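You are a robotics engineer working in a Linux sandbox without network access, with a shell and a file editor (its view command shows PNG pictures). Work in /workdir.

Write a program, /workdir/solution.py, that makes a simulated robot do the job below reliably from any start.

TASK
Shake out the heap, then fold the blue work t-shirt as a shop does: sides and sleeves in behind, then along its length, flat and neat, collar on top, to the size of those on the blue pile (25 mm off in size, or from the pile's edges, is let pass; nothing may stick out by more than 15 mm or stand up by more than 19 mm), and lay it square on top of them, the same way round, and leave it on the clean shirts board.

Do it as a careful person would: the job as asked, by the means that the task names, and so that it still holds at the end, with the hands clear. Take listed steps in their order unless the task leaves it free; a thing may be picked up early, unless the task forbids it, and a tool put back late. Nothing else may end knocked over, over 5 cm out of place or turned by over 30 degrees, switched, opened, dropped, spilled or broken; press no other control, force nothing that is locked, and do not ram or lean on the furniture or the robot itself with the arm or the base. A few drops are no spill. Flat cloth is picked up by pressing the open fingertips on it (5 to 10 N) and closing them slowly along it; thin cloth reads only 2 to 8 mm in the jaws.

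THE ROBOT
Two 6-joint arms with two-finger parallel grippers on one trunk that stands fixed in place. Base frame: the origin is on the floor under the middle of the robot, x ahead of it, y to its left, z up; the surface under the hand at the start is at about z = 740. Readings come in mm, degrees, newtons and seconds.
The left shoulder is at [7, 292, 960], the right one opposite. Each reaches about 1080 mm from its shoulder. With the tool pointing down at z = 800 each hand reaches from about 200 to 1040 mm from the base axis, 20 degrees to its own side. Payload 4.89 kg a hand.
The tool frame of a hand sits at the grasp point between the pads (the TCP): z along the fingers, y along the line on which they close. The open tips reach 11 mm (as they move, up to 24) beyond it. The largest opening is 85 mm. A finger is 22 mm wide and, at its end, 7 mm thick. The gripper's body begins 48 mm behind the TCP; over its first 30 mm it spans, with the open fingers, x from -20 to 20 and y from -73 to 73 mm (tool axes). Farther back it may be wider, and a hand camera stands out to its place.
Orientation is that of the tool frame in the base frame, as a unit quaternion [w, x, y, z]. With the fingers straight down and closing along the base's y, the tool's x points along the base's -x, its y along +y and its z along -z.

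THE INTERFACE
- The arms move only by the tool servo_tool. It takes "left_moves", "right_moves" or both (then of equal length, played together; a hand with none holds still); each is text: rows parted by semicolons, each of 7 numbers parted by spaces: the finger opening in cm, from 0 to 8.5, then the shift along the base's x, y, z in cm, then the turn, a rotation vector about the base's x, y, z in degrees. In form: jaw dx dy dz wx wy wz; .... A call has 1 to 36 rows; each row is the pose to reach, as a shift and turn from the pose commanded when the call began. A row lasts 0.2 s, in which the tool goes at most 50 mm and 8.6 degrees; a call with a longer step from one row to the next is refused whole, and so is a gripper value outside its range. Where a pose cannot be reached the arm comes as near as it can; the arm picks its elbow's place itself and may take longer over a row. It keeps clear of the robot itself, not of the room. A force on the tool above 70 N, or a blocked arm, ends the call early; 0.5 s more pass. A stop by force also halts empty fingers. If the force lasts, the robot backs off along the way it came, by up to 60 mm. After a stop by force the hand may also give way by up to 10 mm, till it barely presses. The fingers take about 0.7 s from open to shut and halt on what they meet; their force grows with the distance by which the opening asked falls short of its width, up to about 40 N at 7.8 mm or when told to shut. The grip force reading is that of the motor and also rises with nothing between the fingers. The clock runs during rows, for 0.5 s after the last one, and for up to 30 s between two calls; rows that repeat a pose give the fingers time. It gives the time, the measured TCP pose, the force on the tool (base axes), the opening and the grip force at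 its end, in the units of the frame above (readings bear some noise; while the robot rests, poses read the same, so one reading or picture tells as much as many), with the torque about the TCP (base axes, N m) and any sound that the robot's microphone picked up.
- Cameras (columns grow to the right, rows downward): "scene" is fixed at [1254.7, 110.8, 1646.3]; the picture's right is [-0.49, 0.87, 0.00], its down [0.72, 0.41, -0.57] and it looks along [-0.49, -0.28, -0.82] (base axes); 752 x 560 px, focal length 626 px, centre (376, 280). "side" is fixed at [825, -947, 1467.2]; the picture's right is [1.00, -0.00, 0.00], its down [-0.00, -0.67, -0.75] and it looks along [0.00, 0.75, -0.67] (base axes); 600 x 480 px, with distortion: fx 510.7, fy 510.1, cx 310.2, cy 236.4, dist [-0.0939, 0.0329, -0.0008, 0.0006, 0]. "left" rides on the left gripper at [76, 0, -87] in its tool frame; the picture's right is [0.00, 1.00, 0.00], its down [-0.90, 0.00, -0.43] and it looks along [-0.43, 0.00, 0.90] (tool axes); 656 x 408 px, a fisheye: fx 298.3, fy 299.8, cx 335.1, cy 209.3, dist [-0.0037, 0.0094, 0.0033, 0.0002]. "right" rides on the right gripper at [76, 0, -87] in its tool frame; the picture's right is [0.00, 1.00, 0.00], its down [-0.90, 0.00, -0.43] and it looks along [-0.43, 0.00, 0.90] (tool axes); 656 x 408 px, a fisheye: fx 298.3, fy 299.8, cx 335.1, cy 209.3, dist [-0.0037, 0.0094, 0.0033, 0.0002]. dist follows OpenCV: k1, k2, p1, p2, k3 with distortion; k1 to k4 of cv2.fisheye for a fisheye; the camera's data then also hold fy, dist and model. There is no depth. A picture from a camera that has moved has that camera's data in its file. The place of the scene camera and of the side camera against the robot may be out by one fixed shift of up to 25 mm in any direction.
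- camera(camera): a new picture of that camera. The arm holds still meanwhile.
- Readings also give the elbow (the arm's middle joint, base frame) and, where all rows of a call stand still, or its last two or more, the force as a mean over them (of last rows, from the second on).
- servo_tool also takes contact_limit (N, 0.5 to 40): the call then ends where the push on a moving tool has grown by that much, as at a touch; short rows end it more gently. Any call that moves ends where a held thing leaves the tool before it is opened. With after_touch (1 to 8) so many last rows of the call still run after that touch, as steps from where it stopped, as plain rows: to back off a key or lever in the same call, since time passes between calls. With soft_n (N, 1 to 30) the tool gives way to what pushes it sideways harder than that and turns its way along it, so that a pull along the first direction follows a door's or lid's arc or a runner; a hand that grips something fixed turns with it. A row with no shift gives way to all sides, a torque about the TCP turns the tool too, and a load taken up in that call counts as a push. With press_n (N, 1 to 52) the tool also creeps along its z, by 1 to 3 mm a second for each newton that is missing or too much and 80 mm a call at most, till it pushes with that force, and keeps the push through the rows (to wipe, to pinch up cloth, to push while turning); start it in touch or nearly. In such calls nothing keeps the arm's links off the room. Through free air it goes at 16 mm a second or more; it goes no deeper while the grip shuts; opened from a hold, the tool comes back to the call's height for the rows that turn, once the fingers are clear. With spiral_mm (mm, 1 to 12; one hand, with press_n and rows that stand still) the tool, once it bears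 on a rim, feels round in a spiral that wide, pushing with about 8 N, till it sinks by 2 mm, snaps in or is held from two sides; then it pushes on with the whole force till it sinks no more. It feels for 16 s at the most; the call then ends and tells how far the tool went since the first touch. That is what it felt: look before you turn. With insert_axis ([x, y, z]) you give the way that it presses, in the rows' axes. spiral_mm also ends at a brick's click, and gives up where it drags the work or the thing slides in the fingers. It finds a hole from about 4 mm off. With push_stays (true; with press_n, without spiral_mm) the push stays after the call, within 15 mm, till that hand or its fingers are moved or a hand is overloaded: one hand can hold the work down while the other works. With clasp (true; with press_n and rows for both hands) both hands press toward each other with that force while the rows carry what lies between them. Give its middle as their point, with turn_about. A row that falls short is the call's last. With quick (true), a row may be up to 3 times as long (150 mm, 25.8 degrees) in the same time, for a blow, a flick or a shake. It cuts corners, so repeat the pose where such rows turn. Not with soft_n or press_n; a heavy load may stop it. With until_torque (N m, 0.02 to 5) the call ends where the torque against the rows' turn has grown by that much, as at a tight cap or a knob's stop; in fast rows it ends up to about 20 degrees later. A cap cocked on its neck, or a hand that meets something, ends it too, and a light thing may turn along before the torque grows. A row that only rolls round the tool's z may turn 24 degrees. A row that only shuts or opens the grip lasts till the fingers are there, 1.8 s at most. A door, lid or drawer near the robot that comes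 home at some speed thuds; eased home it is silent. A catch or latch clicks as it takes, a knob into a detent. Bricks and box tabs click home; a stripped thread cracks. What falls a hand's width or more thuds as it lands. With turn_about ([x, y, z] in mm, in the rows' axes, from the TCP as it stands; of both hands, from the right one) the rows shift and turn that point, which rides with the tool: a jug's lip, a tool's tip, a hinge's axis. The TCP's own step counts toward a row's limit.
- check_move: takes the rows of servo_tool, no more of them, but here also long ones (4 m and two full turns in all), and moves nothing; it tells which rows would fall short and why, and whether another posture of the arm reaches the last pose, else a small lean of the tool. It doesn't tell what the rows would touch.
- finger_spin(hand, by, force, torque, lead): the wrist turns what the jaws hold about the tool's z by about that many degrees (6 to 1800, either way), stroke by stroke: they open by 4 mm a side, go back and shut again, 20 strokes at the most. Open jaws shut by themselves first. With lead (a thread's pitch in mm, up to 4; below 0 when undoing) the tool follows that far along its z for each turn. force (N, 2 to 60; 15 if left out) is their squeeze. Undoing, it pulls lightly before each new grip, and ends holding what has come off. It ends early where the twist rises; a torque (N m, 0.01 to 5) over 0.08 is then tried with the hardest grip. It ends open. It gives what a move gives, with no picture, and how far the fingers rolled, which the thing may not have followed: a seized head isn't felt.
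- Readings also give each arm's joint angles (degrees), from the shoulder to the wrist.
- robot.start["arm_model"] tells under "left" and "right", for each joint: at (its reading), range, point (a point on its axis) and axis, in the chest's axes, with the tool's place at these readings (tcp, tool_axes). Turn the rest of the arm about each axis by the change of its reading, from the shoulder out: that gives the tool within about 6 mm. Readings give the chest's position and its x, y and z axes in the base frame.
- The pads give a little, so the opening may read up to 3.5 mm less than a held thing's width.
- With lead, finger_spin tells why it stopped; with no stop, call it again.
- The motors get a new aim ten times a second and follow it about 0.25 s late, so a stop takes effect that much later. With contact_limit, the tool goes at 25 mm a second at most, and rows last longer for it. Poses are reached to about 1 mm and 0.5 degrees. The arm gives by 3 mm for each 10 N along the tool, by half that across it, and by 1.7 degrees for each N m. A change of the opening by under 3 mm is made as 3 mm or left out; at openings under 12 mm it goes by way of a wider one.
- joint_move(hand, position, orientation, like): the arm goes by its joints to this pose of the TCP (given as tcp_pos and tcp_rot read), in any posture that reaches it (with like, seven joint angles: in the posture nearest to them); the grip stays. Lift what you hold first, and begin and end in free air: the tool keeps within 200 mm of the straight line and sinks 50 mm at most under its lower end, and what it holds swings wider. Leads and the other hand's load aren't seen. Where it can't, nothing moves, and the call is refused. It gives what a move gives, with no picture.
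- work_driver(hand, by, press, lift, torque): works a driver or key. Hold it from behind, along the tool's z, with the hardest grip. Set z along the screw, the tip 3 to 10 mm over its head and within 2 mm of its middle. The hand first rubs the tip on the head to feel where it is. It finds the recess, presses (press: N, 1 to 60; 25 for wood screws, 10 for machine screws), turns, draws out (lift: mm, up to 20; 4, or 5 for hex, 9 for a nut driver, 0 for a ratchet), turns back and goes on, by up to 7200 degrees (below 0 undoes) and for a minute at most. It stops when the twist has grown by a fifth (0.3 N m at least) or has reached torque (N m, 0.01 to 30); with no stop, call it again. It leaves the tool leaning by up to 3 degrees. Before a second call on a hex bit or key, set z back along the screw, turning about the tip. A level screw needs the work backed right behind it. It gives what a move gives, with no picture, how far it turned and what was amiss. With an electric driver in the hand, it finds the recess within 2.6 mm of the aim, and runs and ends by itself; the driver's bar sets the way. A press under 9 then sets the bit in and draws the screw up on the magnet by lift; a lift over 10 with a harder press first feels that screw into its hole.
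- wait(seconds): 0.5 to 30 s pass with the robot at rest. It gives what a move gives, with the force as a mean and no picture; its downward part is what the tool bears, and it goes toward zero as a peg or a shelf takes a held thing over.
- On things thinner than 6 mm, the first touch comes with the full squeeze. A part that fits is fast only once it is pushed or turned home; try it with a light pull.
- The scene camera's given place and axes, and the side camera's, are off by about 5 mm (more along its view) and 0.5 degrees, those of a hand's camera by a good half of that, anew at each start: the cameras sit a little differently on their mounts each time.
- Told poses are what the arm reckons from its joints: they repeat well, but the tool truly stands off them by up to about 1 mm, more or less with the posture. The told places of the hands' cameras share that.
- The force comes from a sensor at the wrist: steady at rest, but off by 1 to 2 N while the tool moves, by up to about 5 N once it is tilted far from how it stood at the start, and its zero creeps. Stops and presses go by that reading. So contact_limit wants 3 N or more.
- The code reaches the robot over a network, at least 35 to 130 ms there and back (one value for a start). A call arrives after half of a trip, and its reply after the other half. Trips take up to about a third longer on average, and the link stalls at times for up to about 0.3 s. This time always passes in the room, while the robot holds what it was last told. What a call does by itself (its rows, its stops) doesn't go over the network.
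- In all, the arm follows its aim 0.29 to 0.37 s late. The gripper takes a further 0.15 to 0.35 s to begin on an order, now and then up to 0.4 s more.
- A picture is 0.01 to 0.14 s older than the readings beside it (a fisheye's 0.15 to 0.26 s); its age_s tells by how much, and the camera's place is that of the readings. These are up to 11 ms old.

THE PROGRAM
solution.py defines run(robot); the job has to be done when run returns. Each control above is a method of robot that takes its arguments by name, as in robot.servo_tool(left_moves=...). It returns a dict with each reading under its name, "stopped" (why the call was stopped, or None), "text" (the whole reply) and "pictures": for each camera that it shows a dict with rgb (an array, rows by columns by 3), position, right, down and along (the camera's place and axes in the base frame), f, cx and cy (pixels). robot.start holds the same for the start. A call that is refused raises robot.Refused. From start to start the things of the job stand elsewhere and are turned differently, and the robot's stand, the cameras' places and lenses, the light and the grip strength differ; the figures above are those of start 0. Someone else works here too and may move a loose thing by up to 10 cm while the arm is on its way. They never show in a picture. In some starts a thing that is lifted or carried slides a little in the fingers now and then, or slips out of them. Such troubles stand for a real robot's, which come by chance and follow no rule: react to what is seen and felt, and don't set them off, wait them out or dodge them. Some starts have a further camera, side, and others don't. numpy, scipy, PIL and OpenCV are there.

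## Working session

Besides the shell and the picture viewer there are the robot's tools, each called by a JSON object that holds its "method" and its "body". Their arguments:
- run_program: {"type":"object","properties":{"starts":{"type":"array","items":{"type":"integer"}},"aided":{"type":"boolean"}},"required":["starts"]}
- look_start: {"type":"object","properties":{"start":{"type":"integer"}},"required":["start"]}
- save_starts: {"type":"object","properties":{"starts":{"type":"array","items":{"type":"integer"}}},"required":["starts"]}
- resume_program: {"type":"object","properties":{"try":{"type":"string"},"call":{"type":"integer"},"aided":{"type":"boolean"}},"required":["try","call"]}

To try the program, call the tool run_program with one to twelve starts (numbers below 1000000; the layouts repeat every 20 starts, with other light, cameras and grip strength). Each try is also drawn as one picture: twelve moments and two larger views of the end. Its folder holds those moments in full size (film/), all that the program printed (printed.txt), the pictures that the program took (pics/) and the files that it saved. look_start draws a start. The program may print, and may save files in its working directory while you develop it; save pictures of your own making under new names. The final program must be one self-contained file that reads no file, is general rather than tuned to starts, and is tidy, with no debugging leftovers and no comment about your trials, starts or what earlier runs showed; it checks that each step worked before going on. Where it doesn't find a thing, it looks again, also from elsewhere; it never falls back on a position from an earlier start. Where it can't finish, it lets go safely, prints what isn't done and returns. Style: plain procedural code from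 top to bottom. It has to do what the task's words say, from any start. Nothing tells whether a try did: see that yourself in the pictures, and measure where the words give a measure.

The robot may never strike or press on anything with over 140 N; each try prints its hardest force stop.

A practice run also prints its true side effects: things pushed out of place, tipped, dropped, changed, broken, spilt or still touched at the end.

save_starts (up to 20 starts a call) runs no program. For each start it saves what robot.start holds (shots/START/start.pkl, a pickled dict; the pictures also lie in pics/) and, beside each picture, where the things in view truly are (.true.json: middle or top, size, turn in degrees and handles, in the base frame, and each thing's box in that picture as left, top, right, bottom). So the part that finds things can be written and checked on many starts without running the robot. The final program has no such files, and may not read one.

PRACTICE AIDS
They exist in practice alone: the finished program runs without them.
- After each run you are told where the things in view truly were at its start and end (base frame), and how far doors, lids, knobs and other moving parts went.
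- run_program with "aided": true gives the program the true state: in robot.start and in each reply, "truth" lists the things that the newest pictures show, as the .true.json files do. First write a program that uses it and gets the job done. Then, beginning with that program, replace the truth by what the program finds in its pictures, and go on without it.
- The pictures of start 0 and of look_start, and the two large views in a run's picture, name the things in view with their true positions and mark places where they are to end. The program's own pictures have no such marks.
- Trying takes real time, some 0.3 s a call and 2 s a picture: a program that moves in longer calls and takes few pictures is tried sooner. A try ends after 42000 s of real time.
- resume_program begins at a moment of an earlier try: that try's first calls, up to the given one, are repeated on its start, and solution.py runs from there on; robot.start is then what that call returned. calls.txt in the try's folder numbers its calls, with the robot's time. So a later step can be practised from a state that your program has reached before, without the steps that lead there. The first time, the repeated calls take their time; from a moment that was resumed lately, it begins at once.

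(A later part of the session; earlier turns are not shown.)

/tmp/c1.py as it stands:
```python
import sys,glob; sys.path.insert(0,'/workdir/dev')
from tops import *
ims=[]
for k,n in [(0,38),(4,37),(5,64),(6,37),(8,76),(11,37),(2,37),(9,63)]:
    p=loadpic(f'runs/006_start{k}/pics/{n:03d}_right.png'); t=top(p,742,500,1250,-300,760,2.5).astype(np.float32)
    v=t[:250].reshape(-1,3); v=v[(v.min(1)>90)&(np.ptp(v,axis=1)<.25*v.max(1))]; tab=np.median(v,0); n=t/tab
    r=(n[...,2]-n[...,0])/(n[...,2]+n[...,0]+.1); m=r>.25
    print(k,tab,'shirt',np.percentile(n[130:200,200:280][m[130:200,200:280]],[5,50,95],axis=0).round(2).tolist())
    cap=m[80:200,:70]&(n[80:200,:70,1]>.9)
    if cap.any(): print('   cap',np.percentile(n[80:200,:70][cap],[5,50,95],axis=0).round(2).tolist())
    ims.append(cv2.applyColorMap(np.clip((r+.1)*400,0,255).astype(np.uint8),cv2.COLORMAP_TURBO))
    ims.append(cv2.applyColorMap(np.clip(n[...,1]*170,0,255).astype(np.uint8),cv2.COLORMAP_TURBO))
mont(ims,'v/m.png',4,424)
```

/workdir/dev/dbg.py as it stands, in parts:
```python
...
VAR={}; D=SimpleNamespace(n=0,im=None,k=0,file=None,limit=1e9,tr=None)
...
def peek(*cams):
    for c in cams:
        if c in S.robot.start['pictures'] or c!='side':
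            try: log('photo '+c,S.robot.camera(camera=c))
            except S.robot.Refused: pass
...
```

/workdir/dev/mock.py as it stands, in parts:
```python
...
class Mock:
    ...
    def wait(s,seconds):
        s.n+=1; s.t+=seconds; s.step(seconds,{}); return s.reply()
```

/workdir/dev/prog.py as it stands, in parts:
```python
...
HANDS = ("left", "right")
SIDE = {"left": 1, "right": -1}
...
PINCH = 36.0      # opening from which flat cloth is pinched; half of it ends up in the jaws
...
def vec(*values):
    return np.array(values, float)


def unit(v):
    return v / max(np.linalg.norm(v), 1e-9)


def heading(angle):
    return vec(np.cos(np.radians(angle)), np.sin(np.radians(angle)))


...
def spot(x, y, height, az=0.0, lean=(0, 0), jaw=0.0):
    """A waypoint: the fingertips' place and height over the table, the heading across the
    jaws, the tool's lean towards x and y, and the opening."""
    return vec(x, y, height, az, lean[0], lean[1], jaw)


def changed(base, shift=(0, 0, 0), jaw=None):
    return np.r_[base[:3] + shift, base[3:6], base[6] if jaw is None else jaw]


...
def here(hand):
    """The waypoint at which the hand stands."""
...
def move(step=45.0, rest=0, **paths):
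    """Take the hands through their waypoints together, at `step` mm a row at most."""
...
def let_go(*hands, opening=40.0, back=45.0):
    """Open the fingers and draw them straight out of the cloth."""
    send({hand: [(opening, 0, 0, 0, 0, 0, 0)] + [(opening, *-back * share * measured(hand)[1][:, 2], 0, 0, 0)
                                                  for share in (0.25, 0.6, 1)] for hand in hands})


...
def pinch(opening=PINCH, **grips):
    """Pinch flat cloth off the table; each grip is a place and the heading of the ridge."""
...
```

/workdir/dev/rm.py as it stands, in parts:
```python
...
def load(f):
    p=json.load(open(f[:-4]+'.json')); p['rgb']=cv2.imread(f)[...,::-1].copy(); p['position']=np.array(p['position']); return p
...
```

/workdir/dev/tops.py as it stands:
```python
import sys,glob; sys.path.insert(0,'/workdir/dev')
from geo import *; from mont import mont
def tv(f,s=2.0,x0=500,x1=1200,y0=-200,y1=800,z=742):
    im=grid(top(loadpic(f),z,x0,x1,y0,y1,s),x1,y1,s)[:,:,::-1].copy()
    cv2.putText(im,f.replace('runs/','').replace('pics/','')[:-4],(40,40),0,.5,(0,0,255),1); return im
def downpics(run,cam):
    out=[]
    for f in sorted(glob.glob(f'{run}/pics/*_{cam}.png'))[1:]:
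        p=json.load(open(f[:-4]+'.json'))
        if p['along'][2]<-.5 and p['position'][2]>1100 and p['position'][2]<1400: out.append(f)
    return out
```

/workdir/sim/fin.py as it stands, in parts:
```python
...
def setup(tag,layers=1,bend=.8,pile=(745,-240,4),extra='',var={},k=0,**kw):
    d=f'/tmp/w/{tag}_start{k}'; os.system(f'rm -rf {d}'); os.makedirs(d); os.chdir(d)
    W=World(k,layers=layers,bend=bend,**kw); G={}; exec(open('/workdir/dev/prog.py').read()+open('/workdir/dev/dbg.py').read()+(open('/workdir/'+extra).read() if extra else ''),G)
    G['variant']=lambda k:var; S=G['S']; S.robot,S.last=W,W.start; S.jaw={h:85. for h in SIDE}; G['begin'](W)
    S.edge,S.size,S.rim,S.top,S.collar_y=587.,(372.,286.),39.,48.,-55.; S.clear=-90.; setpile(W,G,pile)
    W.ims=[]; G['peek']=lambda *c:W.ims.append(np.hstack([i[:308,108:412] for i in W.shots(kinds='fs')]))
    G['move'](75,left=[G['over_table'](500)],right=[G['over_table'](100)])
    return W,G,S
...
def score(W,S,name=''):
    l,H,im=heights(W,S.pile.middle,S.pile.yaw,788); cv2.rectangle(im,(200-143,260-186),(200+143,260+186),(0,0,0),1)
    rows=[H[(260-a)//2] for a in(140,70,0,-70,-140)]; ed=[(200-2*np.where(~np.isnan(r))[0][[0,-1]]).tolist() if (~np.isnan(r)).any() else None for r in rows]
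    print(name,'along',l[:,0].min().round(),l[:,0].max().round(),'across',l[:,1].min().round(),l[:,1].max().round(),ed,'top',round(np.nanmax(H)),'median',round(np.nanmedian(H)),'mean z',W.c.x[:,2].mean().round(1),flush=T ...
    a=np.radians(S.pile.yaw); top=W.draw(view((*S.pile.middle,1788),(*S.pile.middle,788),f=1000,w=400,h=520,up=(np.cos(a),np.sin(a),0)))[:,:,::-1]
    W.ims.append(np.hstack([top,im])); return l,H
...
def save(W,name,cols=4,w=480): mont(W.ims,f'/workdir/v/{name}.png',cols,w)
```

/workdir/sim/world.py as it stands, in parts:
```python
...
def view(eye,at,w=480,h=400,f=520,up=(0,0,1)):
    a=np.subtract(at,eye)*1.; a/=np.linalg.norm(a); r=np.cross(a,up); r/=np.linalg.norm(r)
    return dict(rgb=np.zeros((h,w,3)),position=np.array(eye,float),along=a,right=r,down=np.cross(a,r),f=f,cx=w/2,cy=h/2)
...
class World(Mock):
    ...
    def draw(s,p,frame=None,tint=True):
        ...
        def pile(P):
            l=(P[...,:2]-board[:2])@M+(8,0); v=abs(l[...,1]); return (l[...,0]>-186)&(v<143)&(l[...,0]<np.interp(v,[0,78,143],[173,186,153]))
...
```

```bash
cd /workdir; cat sim/cloth.py; cat shots/0/pics/000_scene.true.json | head -c 3000; cat dev/mont.py
```

```text
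"""my own rough cloth model (mm, s, kg, mN) for designing motions"""
import numpy as np, cv2
from scipy.spatial import Delaunay
from jit import jit, aligned
def v4(a):
    a=np.asarray(a,float); o=aligned((len(a),4)); o[:,:a.shape[1]]=a; return o
def i32(a): return np.ascontiguousarray(a,np.int32)
@jit
def advance(x:'V',v:'V',n:'i',E:'I',L:'V',ne:'i',Bi:'I',Bk:'V',nb:'i',acc:'V',Ci:'I',Cw:'V',Cn:'V',nc:'i',Gi:'I',Gw:'V',Gp:'V',Gv:'V',Gf:'V',ng:'i',box:'V',nbox:'i',dt:'f',ks:'f',kd:'f',h:'f',mu:'f',ns:'i',nrm:'V',air:'f',comp:'f'):
    for i in range(n):
        q=dot(v[i],nrm[i])
        acc[i]=(0,0,-9810)-v[i]*0.35-nrm[i]*(q*(abs(q)+300.)*air)
    for j in range(nb):
        k=j*4
        a=Bi[k]; b=Bi[k+1]; c=Bi[k+2]; d=Bi[k+3]; w=Bk[j]
        u=(x[b]-x[a]+(v[b]-v[a])*0.004)*Y(w)+(x[c]-x[a]+(v[c]-v[a])*0.004)*Z(w)+(x[d]-x[a]+(v[d]-v[a])*0.004)*W(w)
        acc[a]-=u*X(w); acc[b]-=u*Y(w); acc[c]-=u*Z(w); acc[d]-=u*W(w)
    for it in range(ns):
        for i in range(n): v[i]+=acc[i]*dt
        for j in range(ne):
            a=E[j*2]; b=E[j*2+1]
            u=x[b]-x[a]; l=sqrt(sq(u)); u=u/l
            l-=L[j]; u=u*(max(l,l*comp)*ks+dot(v[b]-v[a],u)*kd)
            v[a]+=u; v[b]-=u
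        for j in range(nc):
            k=j*4
            a=Ci[k]; b=Ci[k+1]; c=Ci[k+2]; d=Ci[k+3]; w=Cw[j]; m=Cn[j]
            g=dot((x[b]-x[a])*Y(w)+(x[c]-x[a])*Z(w)+(x[d]-x[a])*W(w),m)-h
            if g>1.2: continue
            u=v[a]*X(w)+v[b]*Y(w)+v[c]*Z(w)+v[d]*W(w); q=dot(u,m)
            if g<0.: g=g*0.06
            p=-g/dt-q
            if p>0.:
                u=u-m*q; l=sqrt(sq(u))+0.0001
                u=(m*p-u*min(1.,mu*p/l))/(sq(w)+W(w)*W(w))
                v[a]+=u*X(w); v[b]+=u*Y(w); v[c]+=u*Z(w); v[d]+=u*W(w)
        for j in range(ng):
            k=j*3
            a=Gi[k]; b=Gi[k+1]; c=Gi[k+2]; w=Gw[j]; Gp[j]+=Gv[j]*dt
            u=(Gp[j]-x[a]*X(w)-x[b]*Y(w)-x[c]*Z(w))*(0.15/dt)+(Gv[j]-v[a]*X(w)-v[b]*Y(w)-v[c]*Z(w))*0.3
            u=u*min(1.,dt*W(w)/(sqrt(sq(u))+0.001)); Gf[j]+=u; v[a]+=u*X(w); v[b]+=u*Y(w); v[c]+=u*Z(w)
        for j in range(nbox):
            o=box[j*5]; ex=box[j*5+1]; ey=box[j*5+2]; sz=box[j*5+3]; bm=box[j*5+4]; top=Z(o)+Z(sz)+3.
            for i in range(n):
                if Z(x[i])>top: continue
                u=x[i]-o; r=dot(u,ex)*(1,0,0)+dot(u,ey)*(0,1,0)+Z(u)*(0,0,1); e=max(abs(r)-sz+W(sz),0.); l=sqrt(sq(e))+0.0001; g=l-W(sz)-1.
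                if g>1.5: continue
                e=e*r/(abs(r)+0.0001)/l; m=ex*X(e)+ey*Y(e)+(0,0,1)*Z(e)
                if g<0.: g=g*0.06
                q=dot(v[i],m); p=-g/dt-q
                if p>0.:
                    u=v[i]-m*q; l=sqrt(sq(u))+0.0001
                    v[i]+=m*p-u*min(1.,bm*p/l)
        for i in range(n): x[i]+=v[i]*dt
    return 0
@jit
def edges(x:'V',E:'I',mid:'V',key:'F',ne:'i',far:'f',span:'f',Ci:'I',Cw:'V',Cn:'V',nc:'i',cap:'i'):
    for i in range(ne):
        o=mid[i]; lim=key[i]+W(o)+span+far; r=W(o)+far; a=E[i*2]; b=E[i*2+1]; p=x[b]-x[a]; pp=sq(p)
        for j in range(i+1,ne):
            if key[j]>lim: break
            q=mid[j]; t=r+W(q)
            if sq(q-o)>t*t: continue
            c=E[j*2]; d=E[j*2+1]
            if a==c or a==d or b==c or b==d: continue
            q=x[d]-x[c]; u=x[a]-x[c]; pq=dot(p,q); qq=sq(q); den=pp*qq-pq*pq
            if den<0.004*pp*qq: continue
            s=(pq*dot(q,u)-qq*dot(p,u))/den
            if s<-0.08 or s>1.08: continue
            t=(pp*dot(q,u)-pq*dot(p,u))/den
            if t<-0.08 or t>1.08: continue
            u=u+p*s-q*t; l=sqrt(sq(u))
            if l<far and l>0.02 and nc<cap:
                k=nc*4; Ci[k]=a; Ci[k+1]=b; Ci[k+2]=c; Ci[k+3]=d; Cn[nc]=u/l
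                Cw[nc]=(1.-s)*(1,0,0)+s*(0,1,0)+(t-1.)*(0,0,1)-t*Cw[cap]; nc+=1
    return nc
@jit
def faces(x:'V',T:'I',mid:'V',lo:'I',hi:'I',order:'I',xs:'V',nt:'i',far:'f',Ci:'I',Cw:'V',Cn:'V',nc:'i',cap:'i'):
    for i in range(nt):
        o=mid[i]; r=W(o)+far; r=r*r; b=T[i*3]; c=T[i*3+1]; d=T[i*3+2]; p=x[c]-x[b]; q=x[d]-x[b]; m=cross(p,q); mm=sq(m)+0.001; l=sqrt(mm)
        for j in range(lo[i],hi[i]):
            if sq(xs[j]-o)>r: continue
            a=order[j]
            if a==b or a==c or a==d: continue
            u=x[a]-x[b]; g=dot(u,m)/l
            if abs(g)>far: continue
            s=dot(cross(u,q),m)/mm; t=dot(cross(p,u),m)/mm
            if s>-0.08 and t>-0.08 and s+t<1.08 and abs(g)>0.02 and nc<cap:
                k=nc*4; Ci[k]=a; Ci[k+1]=b; Ci[k+2]=c; Ci[k+3]=d; Cn[nc]=m*(g/abs(g)/l)
                Cw[nc]=(1,0,0)+(s+t-1.)*(0,1,0)-s*(0,0,1)-t*Cw[cap]; nc+=1
    return nc
@jit
def prep(x:'V',E:'I',ne:'i',T:'I',nt:'i',em:'V',tm:'V',nrm:'V',n:'i',w:'V'):
    for i in range(ne):
        p=x[E[i*2]]; q=x[E[i*2+1]]; em[i]=(p+q)*0.5+w[0]*(0.55*sqrt(sq(p-q)))
    for i in range(n): nrm[i]=0.
    for i in range(nt):
        a=T[i*3]; b=T[i*3+1]; c=T[i*3+2]; o=(x[a]+x[b]+x[c])/3.; tm[i]=o+w[0]*sqrt(max(max(sq(x[a]-o),sq(x[b]-o)),sq(x[c]-o)))
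        p=cross(x[b]-x[a],x[c]-x[a]); nrm[a]+=p; nrm[b]+=p; nrm[c]+=p
    for i in range(n): nrm[i]=nrm[i]/sqrt(sq(nrm[i])+0.01)
    return 0
@jit
def raster(P:'V',A:'V',T:'I',nt:'i',zb:'F',out:'V',idb:'I',w:'i',h:'i'):
    for i in range(nt):
        a=P[T[i*3]]; b=P[T[i*3+1]]; c=P[T[i*3+2]]
        if min(min(Z(a),Z(b)),Z(c))<1.: continue
        lo=max(min(min(a,b),c),0.); hi=max(max(a,b),c)+1.; p=b-a; q=c-a; den=X(p)*Y(q)-Y(p)*X(q)
        if abs(den)<0.0001: continue
        for j in range(int(Y(lo)),int(min(Y(hi),h*1.))):
            for k in range(int(X(lo)),int(min(X(hi),w*1.))):
                u=k*1.-X(a); v=j*1.-Y(a); s=(u*Y(q)-v*X(q))/den; t=(X(p)*v-Y(p)*u)/den
                if s>=0. and t>=0. and s+t<=1.:
                    z=Z(a)+s*Z(p)+t*Z(q); m=j*w+k
                    if z<zb[m]:
                        zb[m]=z; out[m]=A[T[i*3]]*(1.-s-t)+A[T[i*3+1]]*s+A[T[i*3+2]]*t; idb[m]=i*2
                        if den>0.: idb[m]+=1
    return 0
HALF=[((0,13),0),((45,8),0),((75,-4),1),((92,9),1),((208,62),1),((372,177),0),((288,300),1),((237.5,278),1),((237.5,688),0),((0,688),0)]
class Cloth:
    def __init__(s,layers=1,cell=22,ks=170.,bend=2.5,mu=.6,mut=.6,mass=.17,air=.0012,comp=.12,h=3.6):
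        pts=[];seam=[]
        for i,((a,sa),(b,_)) in enumerate(zip(HALF,HALF[1:])):
            n=max(1,round(np.hypot(*np.subtract(a,b))/cell))
            for k in range(n): pts.append(np.add(a,np.subtract(b,a)*k/n)); seam.append(sa or (k==0 and i>0 and HALF[i-1][1]))
        pts=np.array(pts); rim=np.vstack([pts,[[0,688]],pts[:0:-1]*[-1,1]]); seam=seam+[0]+seam[:0:-1]; poly=rim.astype(np.float32)
        g=[(u+(j%2)*cell/2,v) for j,v in enumerate(np.arange(688,0,-cell*.866)) for u in np.arange(-20,20)*cell]
        uv=np.vstack([rim]+[p for p in g if cv2.pointPolygonTest(poly,p,True)>cell*.55]); T=Delaunay(uv).simplices
        for _ in range(8):
            acc=np.zeros_like(uv); c=np.zeros(len(uv))
            for k in range(3): np.add.at(acc,T[:,k],uv[T].mean(1)); np.add.at(c,T[:,k],1)
            uv[len(rim):]=(acc/c[:,None])[len(rim):]; T=Delaunay(uv).simplices
            T=T[[cv2.pointPolygonTest(poly,tuple(p),True)>1 for p in uv[T].mean(1)]]
        s.layer=np.zeros(len(T),int); s.side=np.zeros(len(uv)); sets=[T]
        if layers==2:
            sm=np.zeros(len(uv),bool); sm[:len(rim)]=seam; mp=np.arange(len(uv)); mp[~sm]=len(uv)+np.arange((~sm).sum())
            s.side=np.r_[np.where(sm,0,1),-np.ones((~sm).sum())]; uv=np.vstack([uv,uv[~sm]]); sets.append(mp[T]); s.layer=np.repeat([0,1],len(T)); T=np.vstack(sets)
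        s.layers=layers; s.uv=uv; s.T=i32(T); s.n=len(uv); s.m=mass/s.n; E=set(); Bi=[];Bk=[]
        def cot(a,b): return (a@b)/abs(a[0]*b[1]-a[1]*b[0])
        for tr in sets:
            d={}
            for t in tr:
                for k in range(3): d.setdefault(tuple(sorted((t[k],t[k-1]))),[]).append(t[k-2])
            E|=set(d)
            for (a,b),o in d.items():
                if len(o)==2:
                    c,e=o; e0,e1,e2,e3,e4=uv[b]-uv[a],uv[c]-uv[a],uv[e]-uv[a],uv[c]-uv[b],uv[e]-uv[b]
                    c1,c2,c3,c4=cot(e0,e1),cot(e0,e2),cot(-e0,e3),cot(-e0,e4); A=(abs(e0[0]*e1[1]-e0[1]*e1[0])+abs(e0[0]*e2[1]-e0[1]*e2[0]))/2
                    Bi.append((a,b,c,e)); Bk.append(np.array([c3+c4,c1+c2,-c1-c3,-c2-c4])*np.sqrt(bend*2/layers/A/s.m))
        s.E=i32(sorted(E)); s.L=v4(np.repeat(np.linalg.norm(uv[s.E[:,0]]-uv[s.E[:,1]],axis=1)[:,None],4,1)); s.Bi=i32(Bi); s.Bk=v4(Bk)
        s.k=ks*2/layers; s.dt=min(4e-4,.6*np.sqrt(s.m/s.k)); s.ns=int(np.ceil(.003/s.dt)); s.dt=.003/s.ns; s.h=h/layers; s.comp=comp; s.mu=mu; s.air=air
        s.x=aligned((s.n,4)); s.v=aligned((s.n,4)); s.acc=aligned((s.n,4)); s.nrm=aligned((s.n,4)); s.cap=60000
        s.Ci=np.zeros(s.cap*4,np.int32); s.Cw=aligned((s.cap+1,4)); s.Cw[-1,3]=1; s.Cn=aligned((s.cap,4)); s.em=aligned((len(s.E),4)); s.tm=aligned((len(T),4)); s.es=aligned((len(s.E),4)); s.xs=aligned((s.n,4))
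        s.mut=mut; s.boxes=[((985,0,690),0,(400,760,50),mut),((900,0,-50),0,(3000,3000,50),mut)]
    def flat(s,origin,down,z=745,face=1):
        d=np.array([np.cos(np.radians(down)),np.sin(np.radians(down))]); l=np.array([d[1],-d[0]])*face
        s.x[:,:2]=origin+s.uv[:,:1]*l+s.uv[:,1:]*d; s.x[:,2]=z+s.side*face*1.2; s.v[:]=0
    def step(s,Gi,Gw,Gp,Gv):
        prep(s.x,s.E,len(s.E),s.T,len(s.T),s.em,s.tm,s.nrm,s.n,s.Cw[-1:]); ax=np.argmax(np.ptp(s.x[::9],axis=0)); far=s.h+2+min(5,.003*abs(s.v).max())
        o=np.argsort(s.em[:,ax]); s.es[:]=s.em[o]
        nc=edges(s.x,s.E[o],s.es,s.es[:,ax].copy(),len(o),far,s.em[:,3].max(),s.Ci,s.Cw,s.Cn,0,s.cap)
        o=i32(np.argsort(s.x[:,ax])); s.xs[:]=s.x[o]; k=s.xs[:,ax].copy(); r=s.tm[:,3]+far
        nc=faces(s.x,s.T,s.tm,i32(np.searchsorted(k,s.tm[:,ax]-r)),i32(np.searchsorted(k,s.tm[:,ax]+r)),o,s.xs,len(s.T),far,s.Ci,s.Cw,s.Cn,nc,s.cap)
        if getattr(s,'_b',None)!=s.boxes:
            s._b=list(s.boxes); rows=[]
            for c,yaw,sz,mu in s.boxes[::-1]:
                a=np.radians(yaw); rows+=[(*c,0),(np.cos(a),np.sin(a),0,0),(-np.sin(a),np.cos(a),0,0),(*sz,14),(mu,)*4]
            s.box=v4(rows)
        Gf=aligned((len(Gi)+1,4)); s.nc=nc
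        advance(s.x,s.v,s.n,s.E,s.L,len(s.E),s.Bi,s.Bk,len(s.Bi),s.acc,s.Ci,s.Cw,s.Cn,nc,Gi,Gw,Gp,Gv,Gf,len(Gi),s.box,len(s.boxes),s.dt,s.k*s.dt/s.m,.06,s.h,s.mu,s.ns,s.nrm,s.air,s.comp)
        return -Gf[:-1,:3]*s.m/.003/1000
    def ray(s,o,d,lo,hi):
        P=s.x[:,:3].astype(float)[s.T]; p,q,u=P[:,1]-P[:,0],P[:,2]-P[:,0],o-P[:,0]; h=np.cross(d,q); det=(p*h).sum(1)+1e-9
        a=(u*h).sum(1)/det; g=np.cross(u,p); b=g@d/det; t=(q*g).sum(1)/det; k=np.where((a>=0)&(b>=0)&(a+b<=1)&(t>lo)&(t<hi))[0]
        return [(t[i],i,(1-a[i]-b[i],a[i],b[i])) for i in k[np.argsort(t[k])]]
    def at(s,u,v): return s.x[np.argmin(((s.uv-(u,v))**2).sum(1)),:3].astype(float)
{"time_s": 0.0, "things": [{"name": "clean shirts board", "top": [945.0, -379.0, 781.0], "size": [300.0, 390.0], "yaw": -76.0}, {"name": "blue work t-shirt", "centre": [823.0, 37.0, 784.0], "corners": [[889.0, 182.0, 747.0], [715.0, 109.0, 750.0], [760.0, -38.0, 801.0], [913.0, -33.0, 743.0]], "top_z": 884.0, "own_corners": [[917.0, 45.0, 743.0], [813.0, 19.0, 742.0], [904.0, 162.0, 752.0], [892.0, -22.0, 741.0]], "lies_open": 0.12, "neck": [714.0, 69.0, 744.0], "box": [406, 292, 554, 464]}, {"name": "folded work t-shirt", "centre": [936.0, -378.0, 778.0], "size": [286.0, 372.0, 20.0], "yaw": -74.0, "tilt": 0, "foot_top_z": [769.0, 788.0], "box": [94, 220, 322, 430]}]}import sys,cv2,numpy as np,glob
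def mont(files,out,cols=4,w=450,rot=False):
    ims=[]
    for f in files:
        im=cv2.imread(f) if isinstance(f,str) else f
        if rot: im=np.ascontiguousarray(np.rot90(im,rot))
        im=cv2.resize(im,(w,int(im.shape[0]*w/im.shape[1])),interpolation=cv2.INTER_AREA)
        if isinstance(f,str): cv2.putText(im,f.replace('runs/','').replace('pics/','').replace('film/','').replace('.png','').replace('_start','s'),(3,12),0,.42,(0,0,255),1)
        ims.append(im)
    H=max(i.shape[0] for i in ims); ims=[np.pad(i,((0,H-i.shape[0]),(0,0),(0,0))) for i in ims]
    while len(ims)%cols: ims.append(ims[0]*0)
    cv2.imwrite(out,np.vstack([np.hstack(ims[k:k+cols]) for k in range(0,len(ims),cols)]))
if __name__=='__main__':
    mont(sys.argv[5:],sys.argv[1],int(sys.argv[2]),int(sys.argv[3]),int(sys.argv[4]))
```

```bash
cd /workdir; P=runs/011_start100/pics; python3 dev/mont.py v/a.png 3 620 0 $P/088_side.png $P/107_side.png $P/110_side.png $P/113_side.png $P/117_right.png $P/109_scene.png
```

```text
(no output)
```

View /workdir/v/a.png

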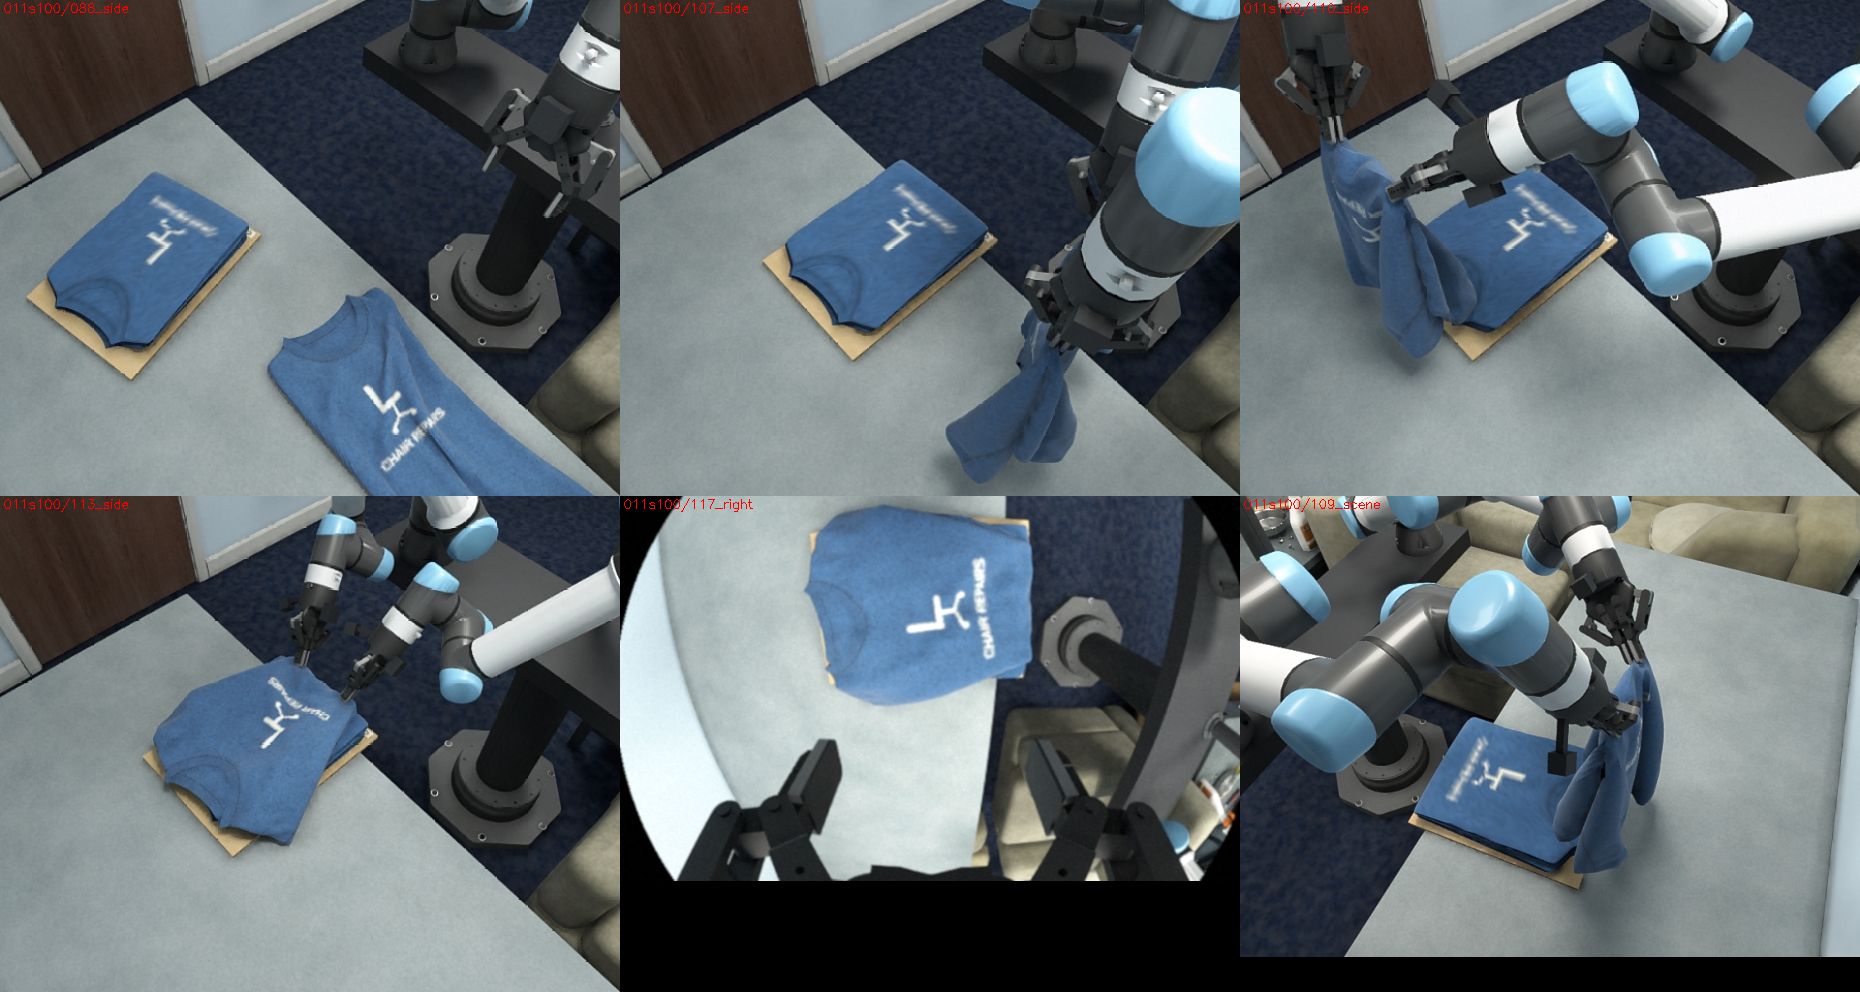

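```bash
cd /workdir; cat >> dev/c1.py <<'EOF'


def fold_d(grips, az):
    """grips: far (left hand), near (right hand); the strip's hem points to the pile's collar"""
    length = S.size[0]
    span = np.linalg.norm(grips[0] - grips[1]) + VAR.get('pull', 0)
    fold = (grips[0] + grips[1]) / 2
    ahead = heading(S.pile.yaw)
    pinch(VAR.get('open', PINCH), left=(grips[0], az), right=(grips[1], az))
    def both(*points):
        return {hand: [spot(*(middle + SIDE[hand] * span / 2 * heading(az)), height, az) for middle, height in points] for hand in HANDS}
    h = VAR.get('h', 110)
    end = S.pile.middle - (length / 2 - VAR.get('short', 15)) * ahead
    way = unit(end - fold); far = np.linalg.norm(end - fold)
    v = VAR.get('v', 35)
    move(v, **both((fold + VAR.get('r0', 10) * way, 40), (fold + VAR.get('r1', 90) * way, h), (fold + 300 * way, VAR.get('h2', h))))
    peek("scene", "side")
    move(v, **both((fold + 480 * way, VAR.get('h3', S.top + 70))))
    peek("scene", "side")
    move(v, **both((end - 50 * way, S.top + 50), (end, S.top + 22)))
    peek("scene", "side")
    let_go(*HANDS, opening=30, back=45)
    move(**{hand: [changed(here(hand), 70 * Z)] for hand in HANDS})
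EOF
cat > /tmp/t2.py <<'EOF'
import sys; sys.path.insert(0,'/workdir/sim'); from fin import *; from cfg import CFG
tag,kind=sys.argv[1:3]; var=eval(sys.argv[3]); n=var.get('cfg','a'); t0=time.time()
W,G,S=setup(tag,pile={'C':(735,-160,4),'A':(735,-245,4),'D':(715,-118,90)}[kind],extra='dev/c1.py',var=var,**CFG[n]); vec=G['vec']
W.c.x[:]=np.load(f'/workdir/sim/strip_{n}.npy'); W.c.x[:,1]+=75*(kind=='C')
if kind=='D':
    W.c.x[:,1]=740-W.c.x[:,1]; W.c.x[:,0]-=W.c.at(0,13)[0]-725; W.c.boxes[0]=((985,0,690),0,(400,900,50),.6)
    W.ims=[]; G['peek']=lambda *c:W.ims.append(np.hstack([W.draw(v)[:,:,::-1] for v in (view((725,150,2400),(725,150,740),f=760,w=560,h=240,up=(1,0,0)),view((-900,150,1000),(725,150,780),f=760,w=560,h=240))]))
W.still=0; W.wait(.3); x,y=W.c.at(0,13)[:2]-(0,13 if kind!='D' else -13)
if kind=='C': g=var.get('g',115); d=var.get('d',55); G['fold_c']([vec(x+g,y+d),vec(x-g,y+d)],0,d)
elif kind=='D': g=135-var.get('inset',45); G['fold_d']([vec(x+g,y-372),vec(x-g,y-372)],0)
else: g=135-var.get('inset',45); G['fold_onto_pile']([vec(x+g,y+372),vec(x-g,y+372)],0)
W.wait(.6); score(W,S,f'{tag} {var} {time.time()-t0:.0f}s'); np.save(f'/tmp/w/{tag}.npy',W.c.x); cv2.imwrite(f'/tmp/w/{tag}_end.png',W.ims[-1]); save(W,tag,2,900)
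EOF
(python3 /tmp/t2.py d1 D "dict(inset=40)" 2>&1 | tail -5) & (python3 /tmp/t2.py a1 A "dict(inset=45)" 2>&1 | tail -3); wait
```

```text
  File "<string>", line 996, in fold_d
  File "<string>", line 239, in pinch
  File "<string>", line 233, in pinch_spot
  File "<string>", line 110, in needed_lean
Setback: a place is out of the right hand's reach
WARN call 8 of 4 rows {('right', 'close'): (197, 3)} {'left': [518.0, -162.0, 848.0], 'right': [534.0, -368.0, 845.0]}
WARN call 9 of 2 rows {('right', 'close'): (199, 0)} {'left': [518.0, -162.0, 918.0], 'right': [534.0, -368.0, 915.0]}
a1 {'inset': 45} 52s along -187.0 184.0 across -155.0 145.0 [[142, -142], [142, -146], [136, -144], [132, -140], [132, -138]] top 47 median 18 mean z 800.7
```

```bash
cd /workdir; cat dev/mock.py dev/kin.py
```

```text
"""kinematic stand-in: checks rows for step size, reach, table and arm-arm clearance"""
import numpy as np, pickle, copy
from scipy.spatial.transform import Rotation as Rot
SIDE={'left':1,'right':-1}
def skeleton(h,P,R,w):
    B=np.array([60,SIDE[h]*420,960.]); z=R[:,2]; W=P-242*z-B; r=max(np.hypot(*W[:2]),135)
    az=np.arctan2(W[1],W[0])+SIDE[h]*np.arcsin(134/r); e=np.array([np.cos(az),np.sin(az),0]); n=np.array([-e[1],e[0],0])
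    a=np.cross(z,n); bend=np.degrees(np.arcsin(min(1,np.linalg.norm(a)))); a/=np.linalg.norm(a); w2=W-100*a
    u,v=w2@e,w2[2]; d=np.hypot(u,v); roll=np.degrees(np.arctan2(R[:,0]@np.cross(a,z),-R[:,0]@a))
    dd=min(d,816.9); al=np.arctan2(v,u)+np.arccos(np.clip((425**2+dd*dd-392**2)/(2*425*dd),-1,1))
    el=425*(np.cos(al)*e+np.sin(al)*np.array([0,0,1.])); o=-SIDE[h]*n
    caps=[(B+138*o,B+el+138*o,60),(B+el+7*o,B+w2-127*o,48),(B+w2-170*o,B+w2,45),(B+w2-45*a,B+W,45),(B+W-45*z,P-100*z,45),(P-87*z,P-87*z+80*R[:,0],22),
          (P-65*z-R[:,1]*45,P-65*z+R[:,1]*45,22)]+[(P-40*z+s*R[:,1]*(w/2+8),P+5*z+s*R[:,1]*(w/2+4),6) for s in(1,-1)]
    return d,roll,bend,90-np.degrees(al),caps
def pts(caps):
    t=np.linspace(0,1,9)[:,None]
    return np.vstack([a+(b-a)*t for a,b,r in caps]),np.repeat([r for a,b,r in caps],9)
class Refused(Exception): pass
class Mock:
    Refused=Refused
    def __init__(s,k):
        s.start=pickle.load(open(f'/workdir/shots/{k}/start.pkl','rb')); s.t=0; s.n=0; s.k=k
        s.p={h:np.array(s.start[h+'_tcp_pos']) for h in SIDE}; s.R={h:np.diag([-1.,1,-1]) for h in SIDE}; s.w={h:85. for h in SIDE}; s.roll={}
        s.start['truth']=s.truth()
    def truth(s): return []
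    def step(s,dt,kw): pass
    def width(s,h): return max(s.w[h],3.)
    def reply(s,stopped=None,pics=None):
        r={'t':round(s.t,2),'stopped':stopped,'text':stopped or 't: 0','pictures':pics or {},'truth':s.truth()}
        for h in SIDE:
            x,y,z,w=Rot.from_matrix(s.R[h]).as_quat()
            r.update({h+'_tcp_pos':list(s.p[h]),h+'_tcp_rot':[w,x,y,z],h+'_wrist_force':[0,0,0],h+'_width':round(s.width(h),1),h+'_finger_force':5.,h+'_ft_torque':[0,0,0]})
        return r
    def servo_tool(s,**kw):
        s.n+=1; rows={h:np.array([r.split() for r in kw[h+'_moves'].split(';')],float) for h in SIDE if h+'_moves' in kw}
        n=len(next(iter(rows.values()))); assert 1<=n<=36 and all(len(r)==n for r in rows.values()); q=3 if kw.get('quick') else 1
        assert not(kw.get('quick') and kw.get('press_n'))
        p0=copy.deepcopy(s.p); R0=copy.deepcopy(s.R); warn={}; stop=None
        for i in range(n):
            s.prev=(copy.deepcopy(s.p),copy.deepcopy(s.R),dict(s.w))
            for h,r in rows.items():
                p=p0[h]+10*r[i,1:4]; R=Rot.from_rotvec(r[i,4:],degrees=True).as_matrix()@R0[h]; assert 0<=r[i,0]<=8.5
                assert np.linalg.norm(p-s.p[h])<=50*q+.01,('step',s.n,i,h); assert np.degrees(Rot.from_matrix(R@s.R[h].T).magnitude())<=8.6*q,('turn',s.n,i,h)
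                s.p[h],s.R[h],s.w[h]=p,R,10*r[i,0]
            P={}
            for h in SIDE:
                d,roll,bend,sh,caps=skeleton(h,s.p[h],s.R[h],s.w[h]); P[h]=pts(caps); c,r=P[h]
                def W(k,v,big):
                    if (h,k) not in warn or (v>warn[h,k][0])==big: warn[h,k]=(round(float(v)),i)
                if d>812: W('reach',d,True)
                if d<230: W('close',d,False)
                if abs(roll)>172 or abs(roll-s.roll.get(h,roll))>90: W('roll',abs(roll),True)
                s.roll[h]=roll
                if bend<15: W('singular',bend,False)
                gap=np.hypot(np.maximum(585-c[:,0],0),np.maximum(c[:,2]-740,0))-r
                if gap[:-18].min()<8: W('table%d'%(gap[:-18].argmin()//9),gap[:-18].min(),False)
                g=(np.hypot(np.maximum(c[:,0]-170,0),np.maximum(abs(c[:,2]-770)-30,0))-r)[9:]
                if g.min()<20: W('beam',g.min(),False)
            D=np.linalg.norm(P['left'][0][:,None]-P['right'][0][None],axis=2)-P['left'][1][:,None]-P['right'][1][None]
            if D.min()<30: W('arms%d-%d'%tuple(v//9 for v in np.unravel_index(D.argmin(),D.shape)),D.min(),False)
            s.t+=.2; stop=s.step(.2,kw)
            if stop: break
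        s.prev=(copy.deepcopy(s.p),copy.deepcopy(s.R),dict(s.w)); s.t+=.5; s.step(.5,{})
        if warn: print('WARN call',s.n,'of',n,'rows',warn,{h:np.round(s.p[h]).tolist() for h in rows})
        return s.reply(stop)
    def camera(s,camera):
        s.n+=1; return s.reply(pics={camera:s.start['pictures'][camera]})
    def wait(s,seconds):
        s.n+=1; s.t+=seconds; s.step(seconds,{}); return s.reply()
import numpy as np, pickle
from scipy.spatial.transform import Rotation as Rot
S=pickle.load(open('/workdir/shots/0/start.pkl','rb')); AM=S['arm_model']; CH=np.array([0,0,960.])
J=[0,1,3,4,5,6]
def fk(hand,q):
    m=AM[hand]; R=np.eye(3); t=np.zeros(3); axes=[];pts=[]
    for k,j in enumerate(J):
        a=np.array(m['axis'][j]); p=np.array(m['point'][j]); a=a/np.linalg.norm(a)
        axes.append(R@a); pts.append(R@p+t+CH)
        Q=Rot.from_rotvec(a*np.radians(q[k]-m['at'][j])).as_matrix()
        t=R@(p-Q@p)+t; R=R@Q
    return R@np.array(m['tcp'])+t+CH, R@np.array(m['tool_axes']).T, np.array(axes),np.array(pts)
def ik(hand,P,R,q=None,n=60):
    m=AM[hand]; lo=np.array([m['range'][j][0] for j in J]); hi=np.array([m['range'][j][1] for j in J])
    q=np.array([m['at'][j] for j in J]) if q is None else np.array(q,float)
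    for _ in range(n):
        p,r,ax,pt=fk(hand,q)
        e=np.r_[(P-p)/300,Rot.from_matrix(R@r.T).as_rotvec()]
        if np.linalg.norm(e)<1e-3: break
        Jm=np.vstack([np.cross(ax,p-pt).T/300,ax.T])
        dq=Jm.T@np.linalg.solve(Jm@Jm.T+1e-3*np.eye(6),e)
        dq*=min(1,0.3/np.abs(dq).max())
        q=np.clip(q+np.degrees(dq),lo,hi)
    return q,np.linalg.norm(e)<5e-3
def ori(tilt=0,az=0,roll=0):
    R=np.diag([-1.,1,-1])@Rot.from_euler('z',roll,degrees=True).as_matrix()
    return Rot.from_euler('z',az,degrees=True).as_matrix()@Rot.from_euler('y',-tilt,degrees=True).as_matrix()@R
if __name__=='__main__':
    for h in('left','right'):
        print(np.round(fk(h,[0,0,90,90,90,0])[3]),fk(h,[0,0,90,90,90,0])[0])
    for z in (750,800,1100,1400,1700):
      for tilt in (0,20,30,45,60,75,90):
        r=1200;q=None
        best=0
        for r in range(450,1200,5):
            q2,ok=ik('left',np.array([60+r,420,z]),ori(tilt),q)
            if ok: q=q2;best=r
            elif best: break
        print(z,tilt,best,end=' | ')
      print()
```

View /workdir/v/a1.png

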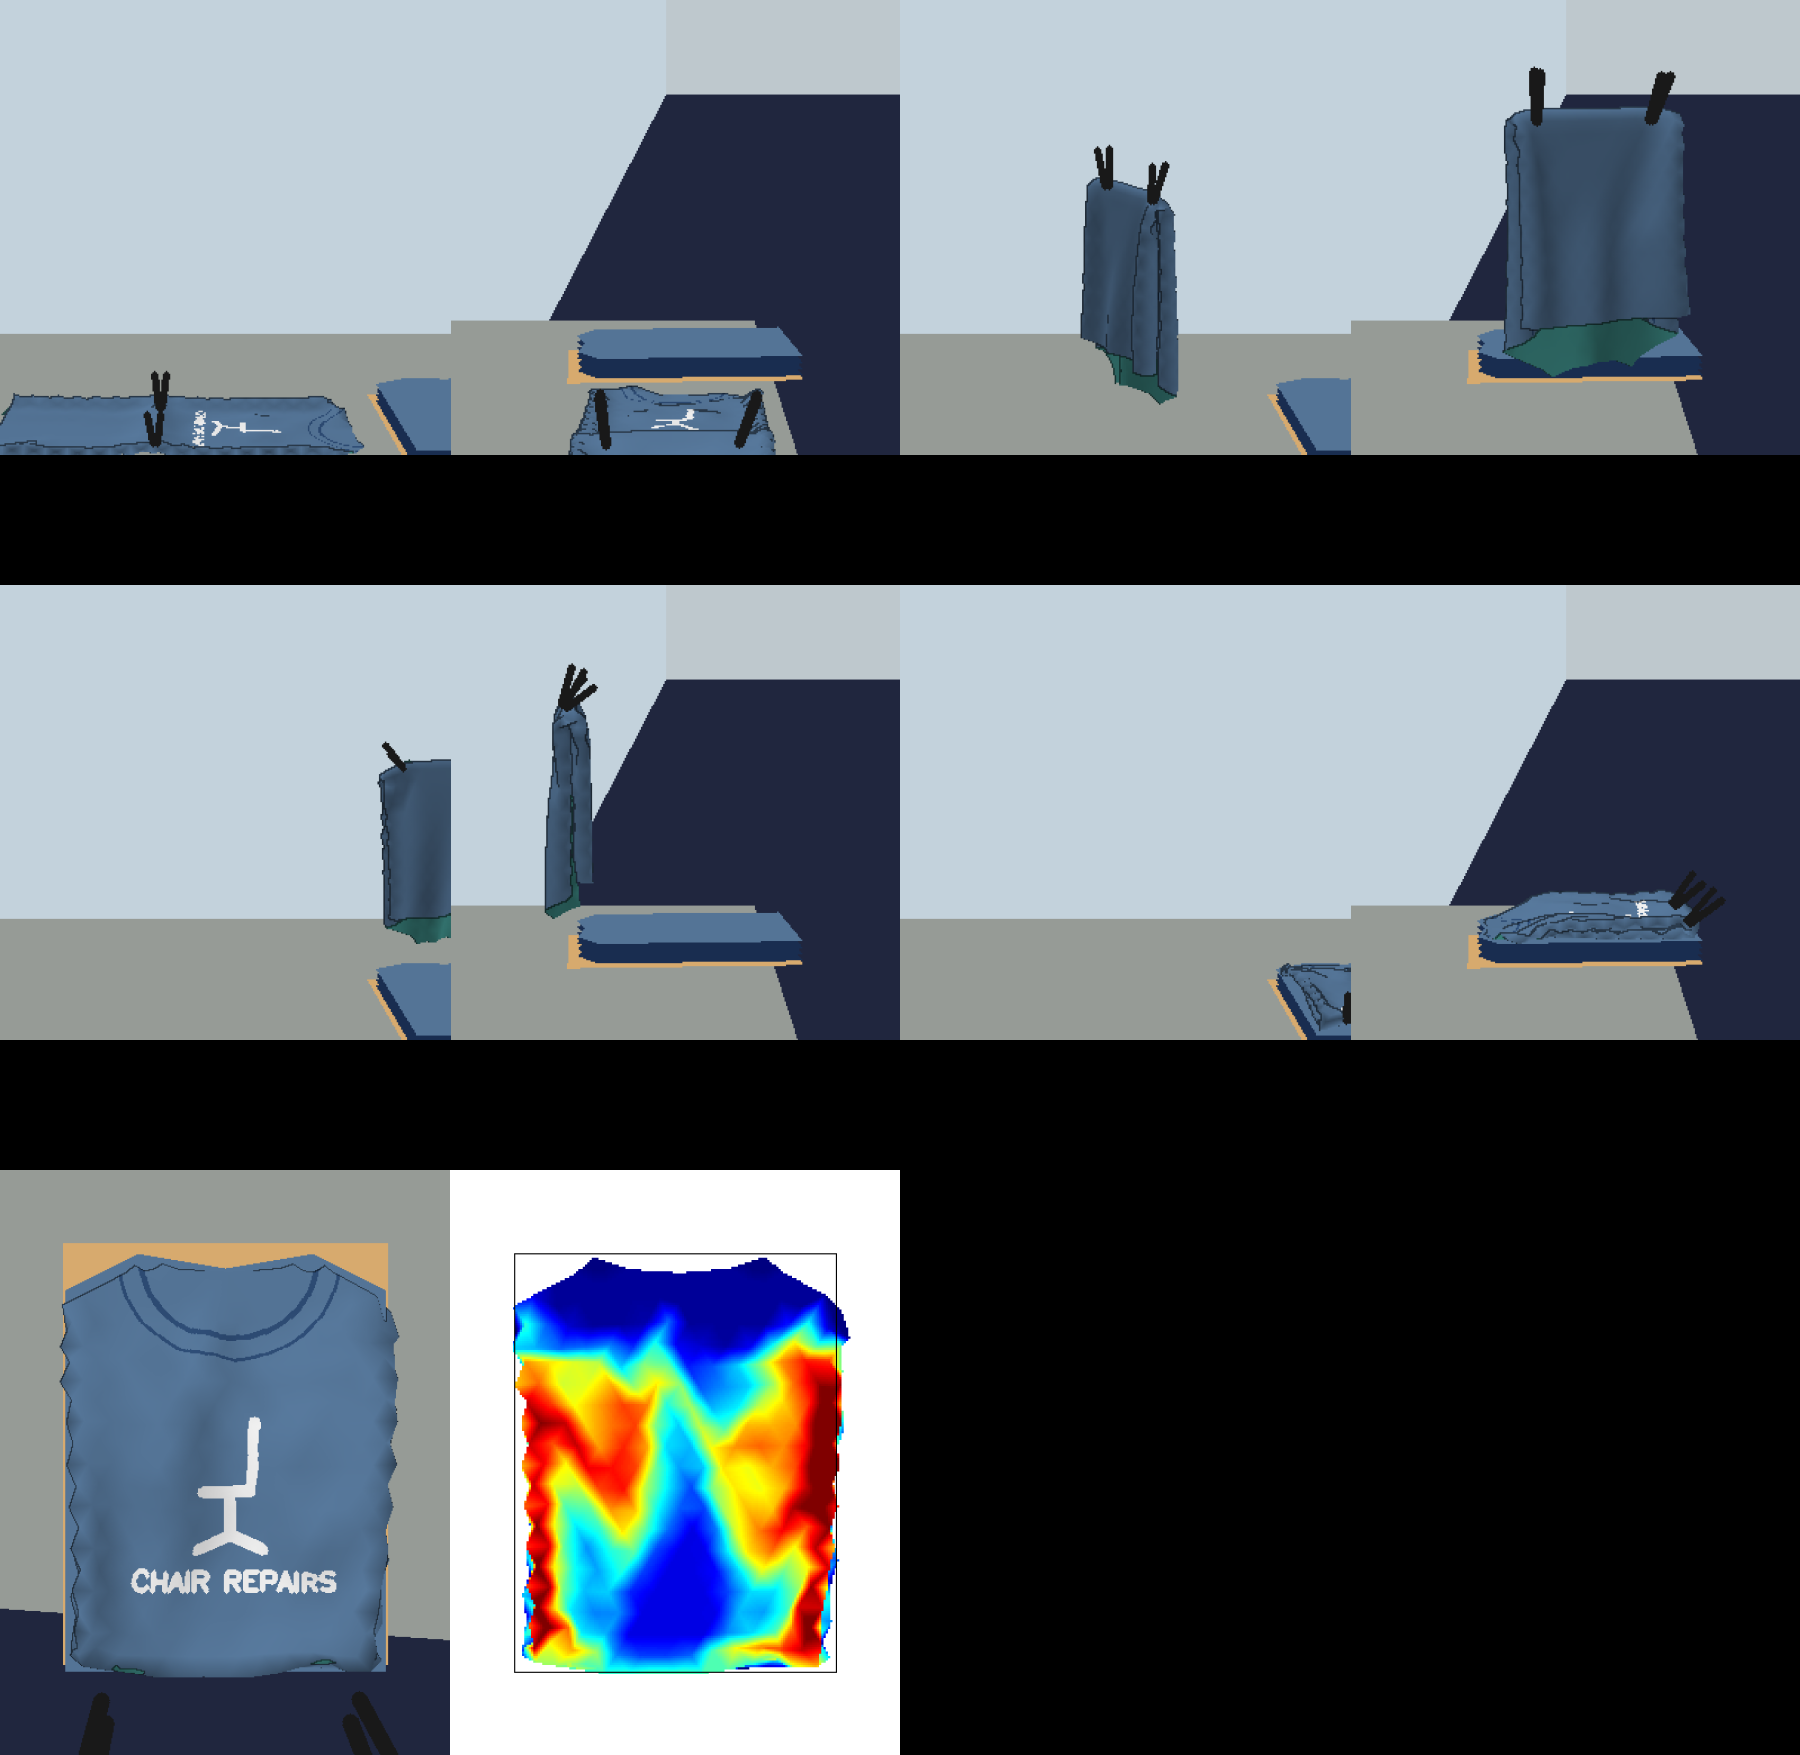

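```bash
cd /workdir; sed -i "s/^W.still=0; W.wait(.3); x,y/if var.get('free',kind=='D'): G['REACH']=3000.\nW.still=0; W.wait(.3); x,y/" /tmp/t2.py
(python3 /tmp/t2.py d1 D "dict(inset=40)" 2>&1 | grep -v WARN| tail -5) & (python3 /tmp/t2.py a2 A "dict(inset=45,cfg='e')" 2>&1 | grep -v WARN| tail -3); wait
```

```text
d1 {'inset': 40} 31s along -185.0 191.0 across -152.0 139.0 [[136, -138], [130, -150], [132, -148], [128, -144], [130, -138]] top 43 median 12 mean z 797.5
a2 {'inset': 45, 'cfg': 'e'} 217s along -188.0 188.0 across -161.0 149.0 [[146, -150], [144, -150], [140, -148], [136, -138], [130, -132]] top 45 median 16 mean z 798.4
```

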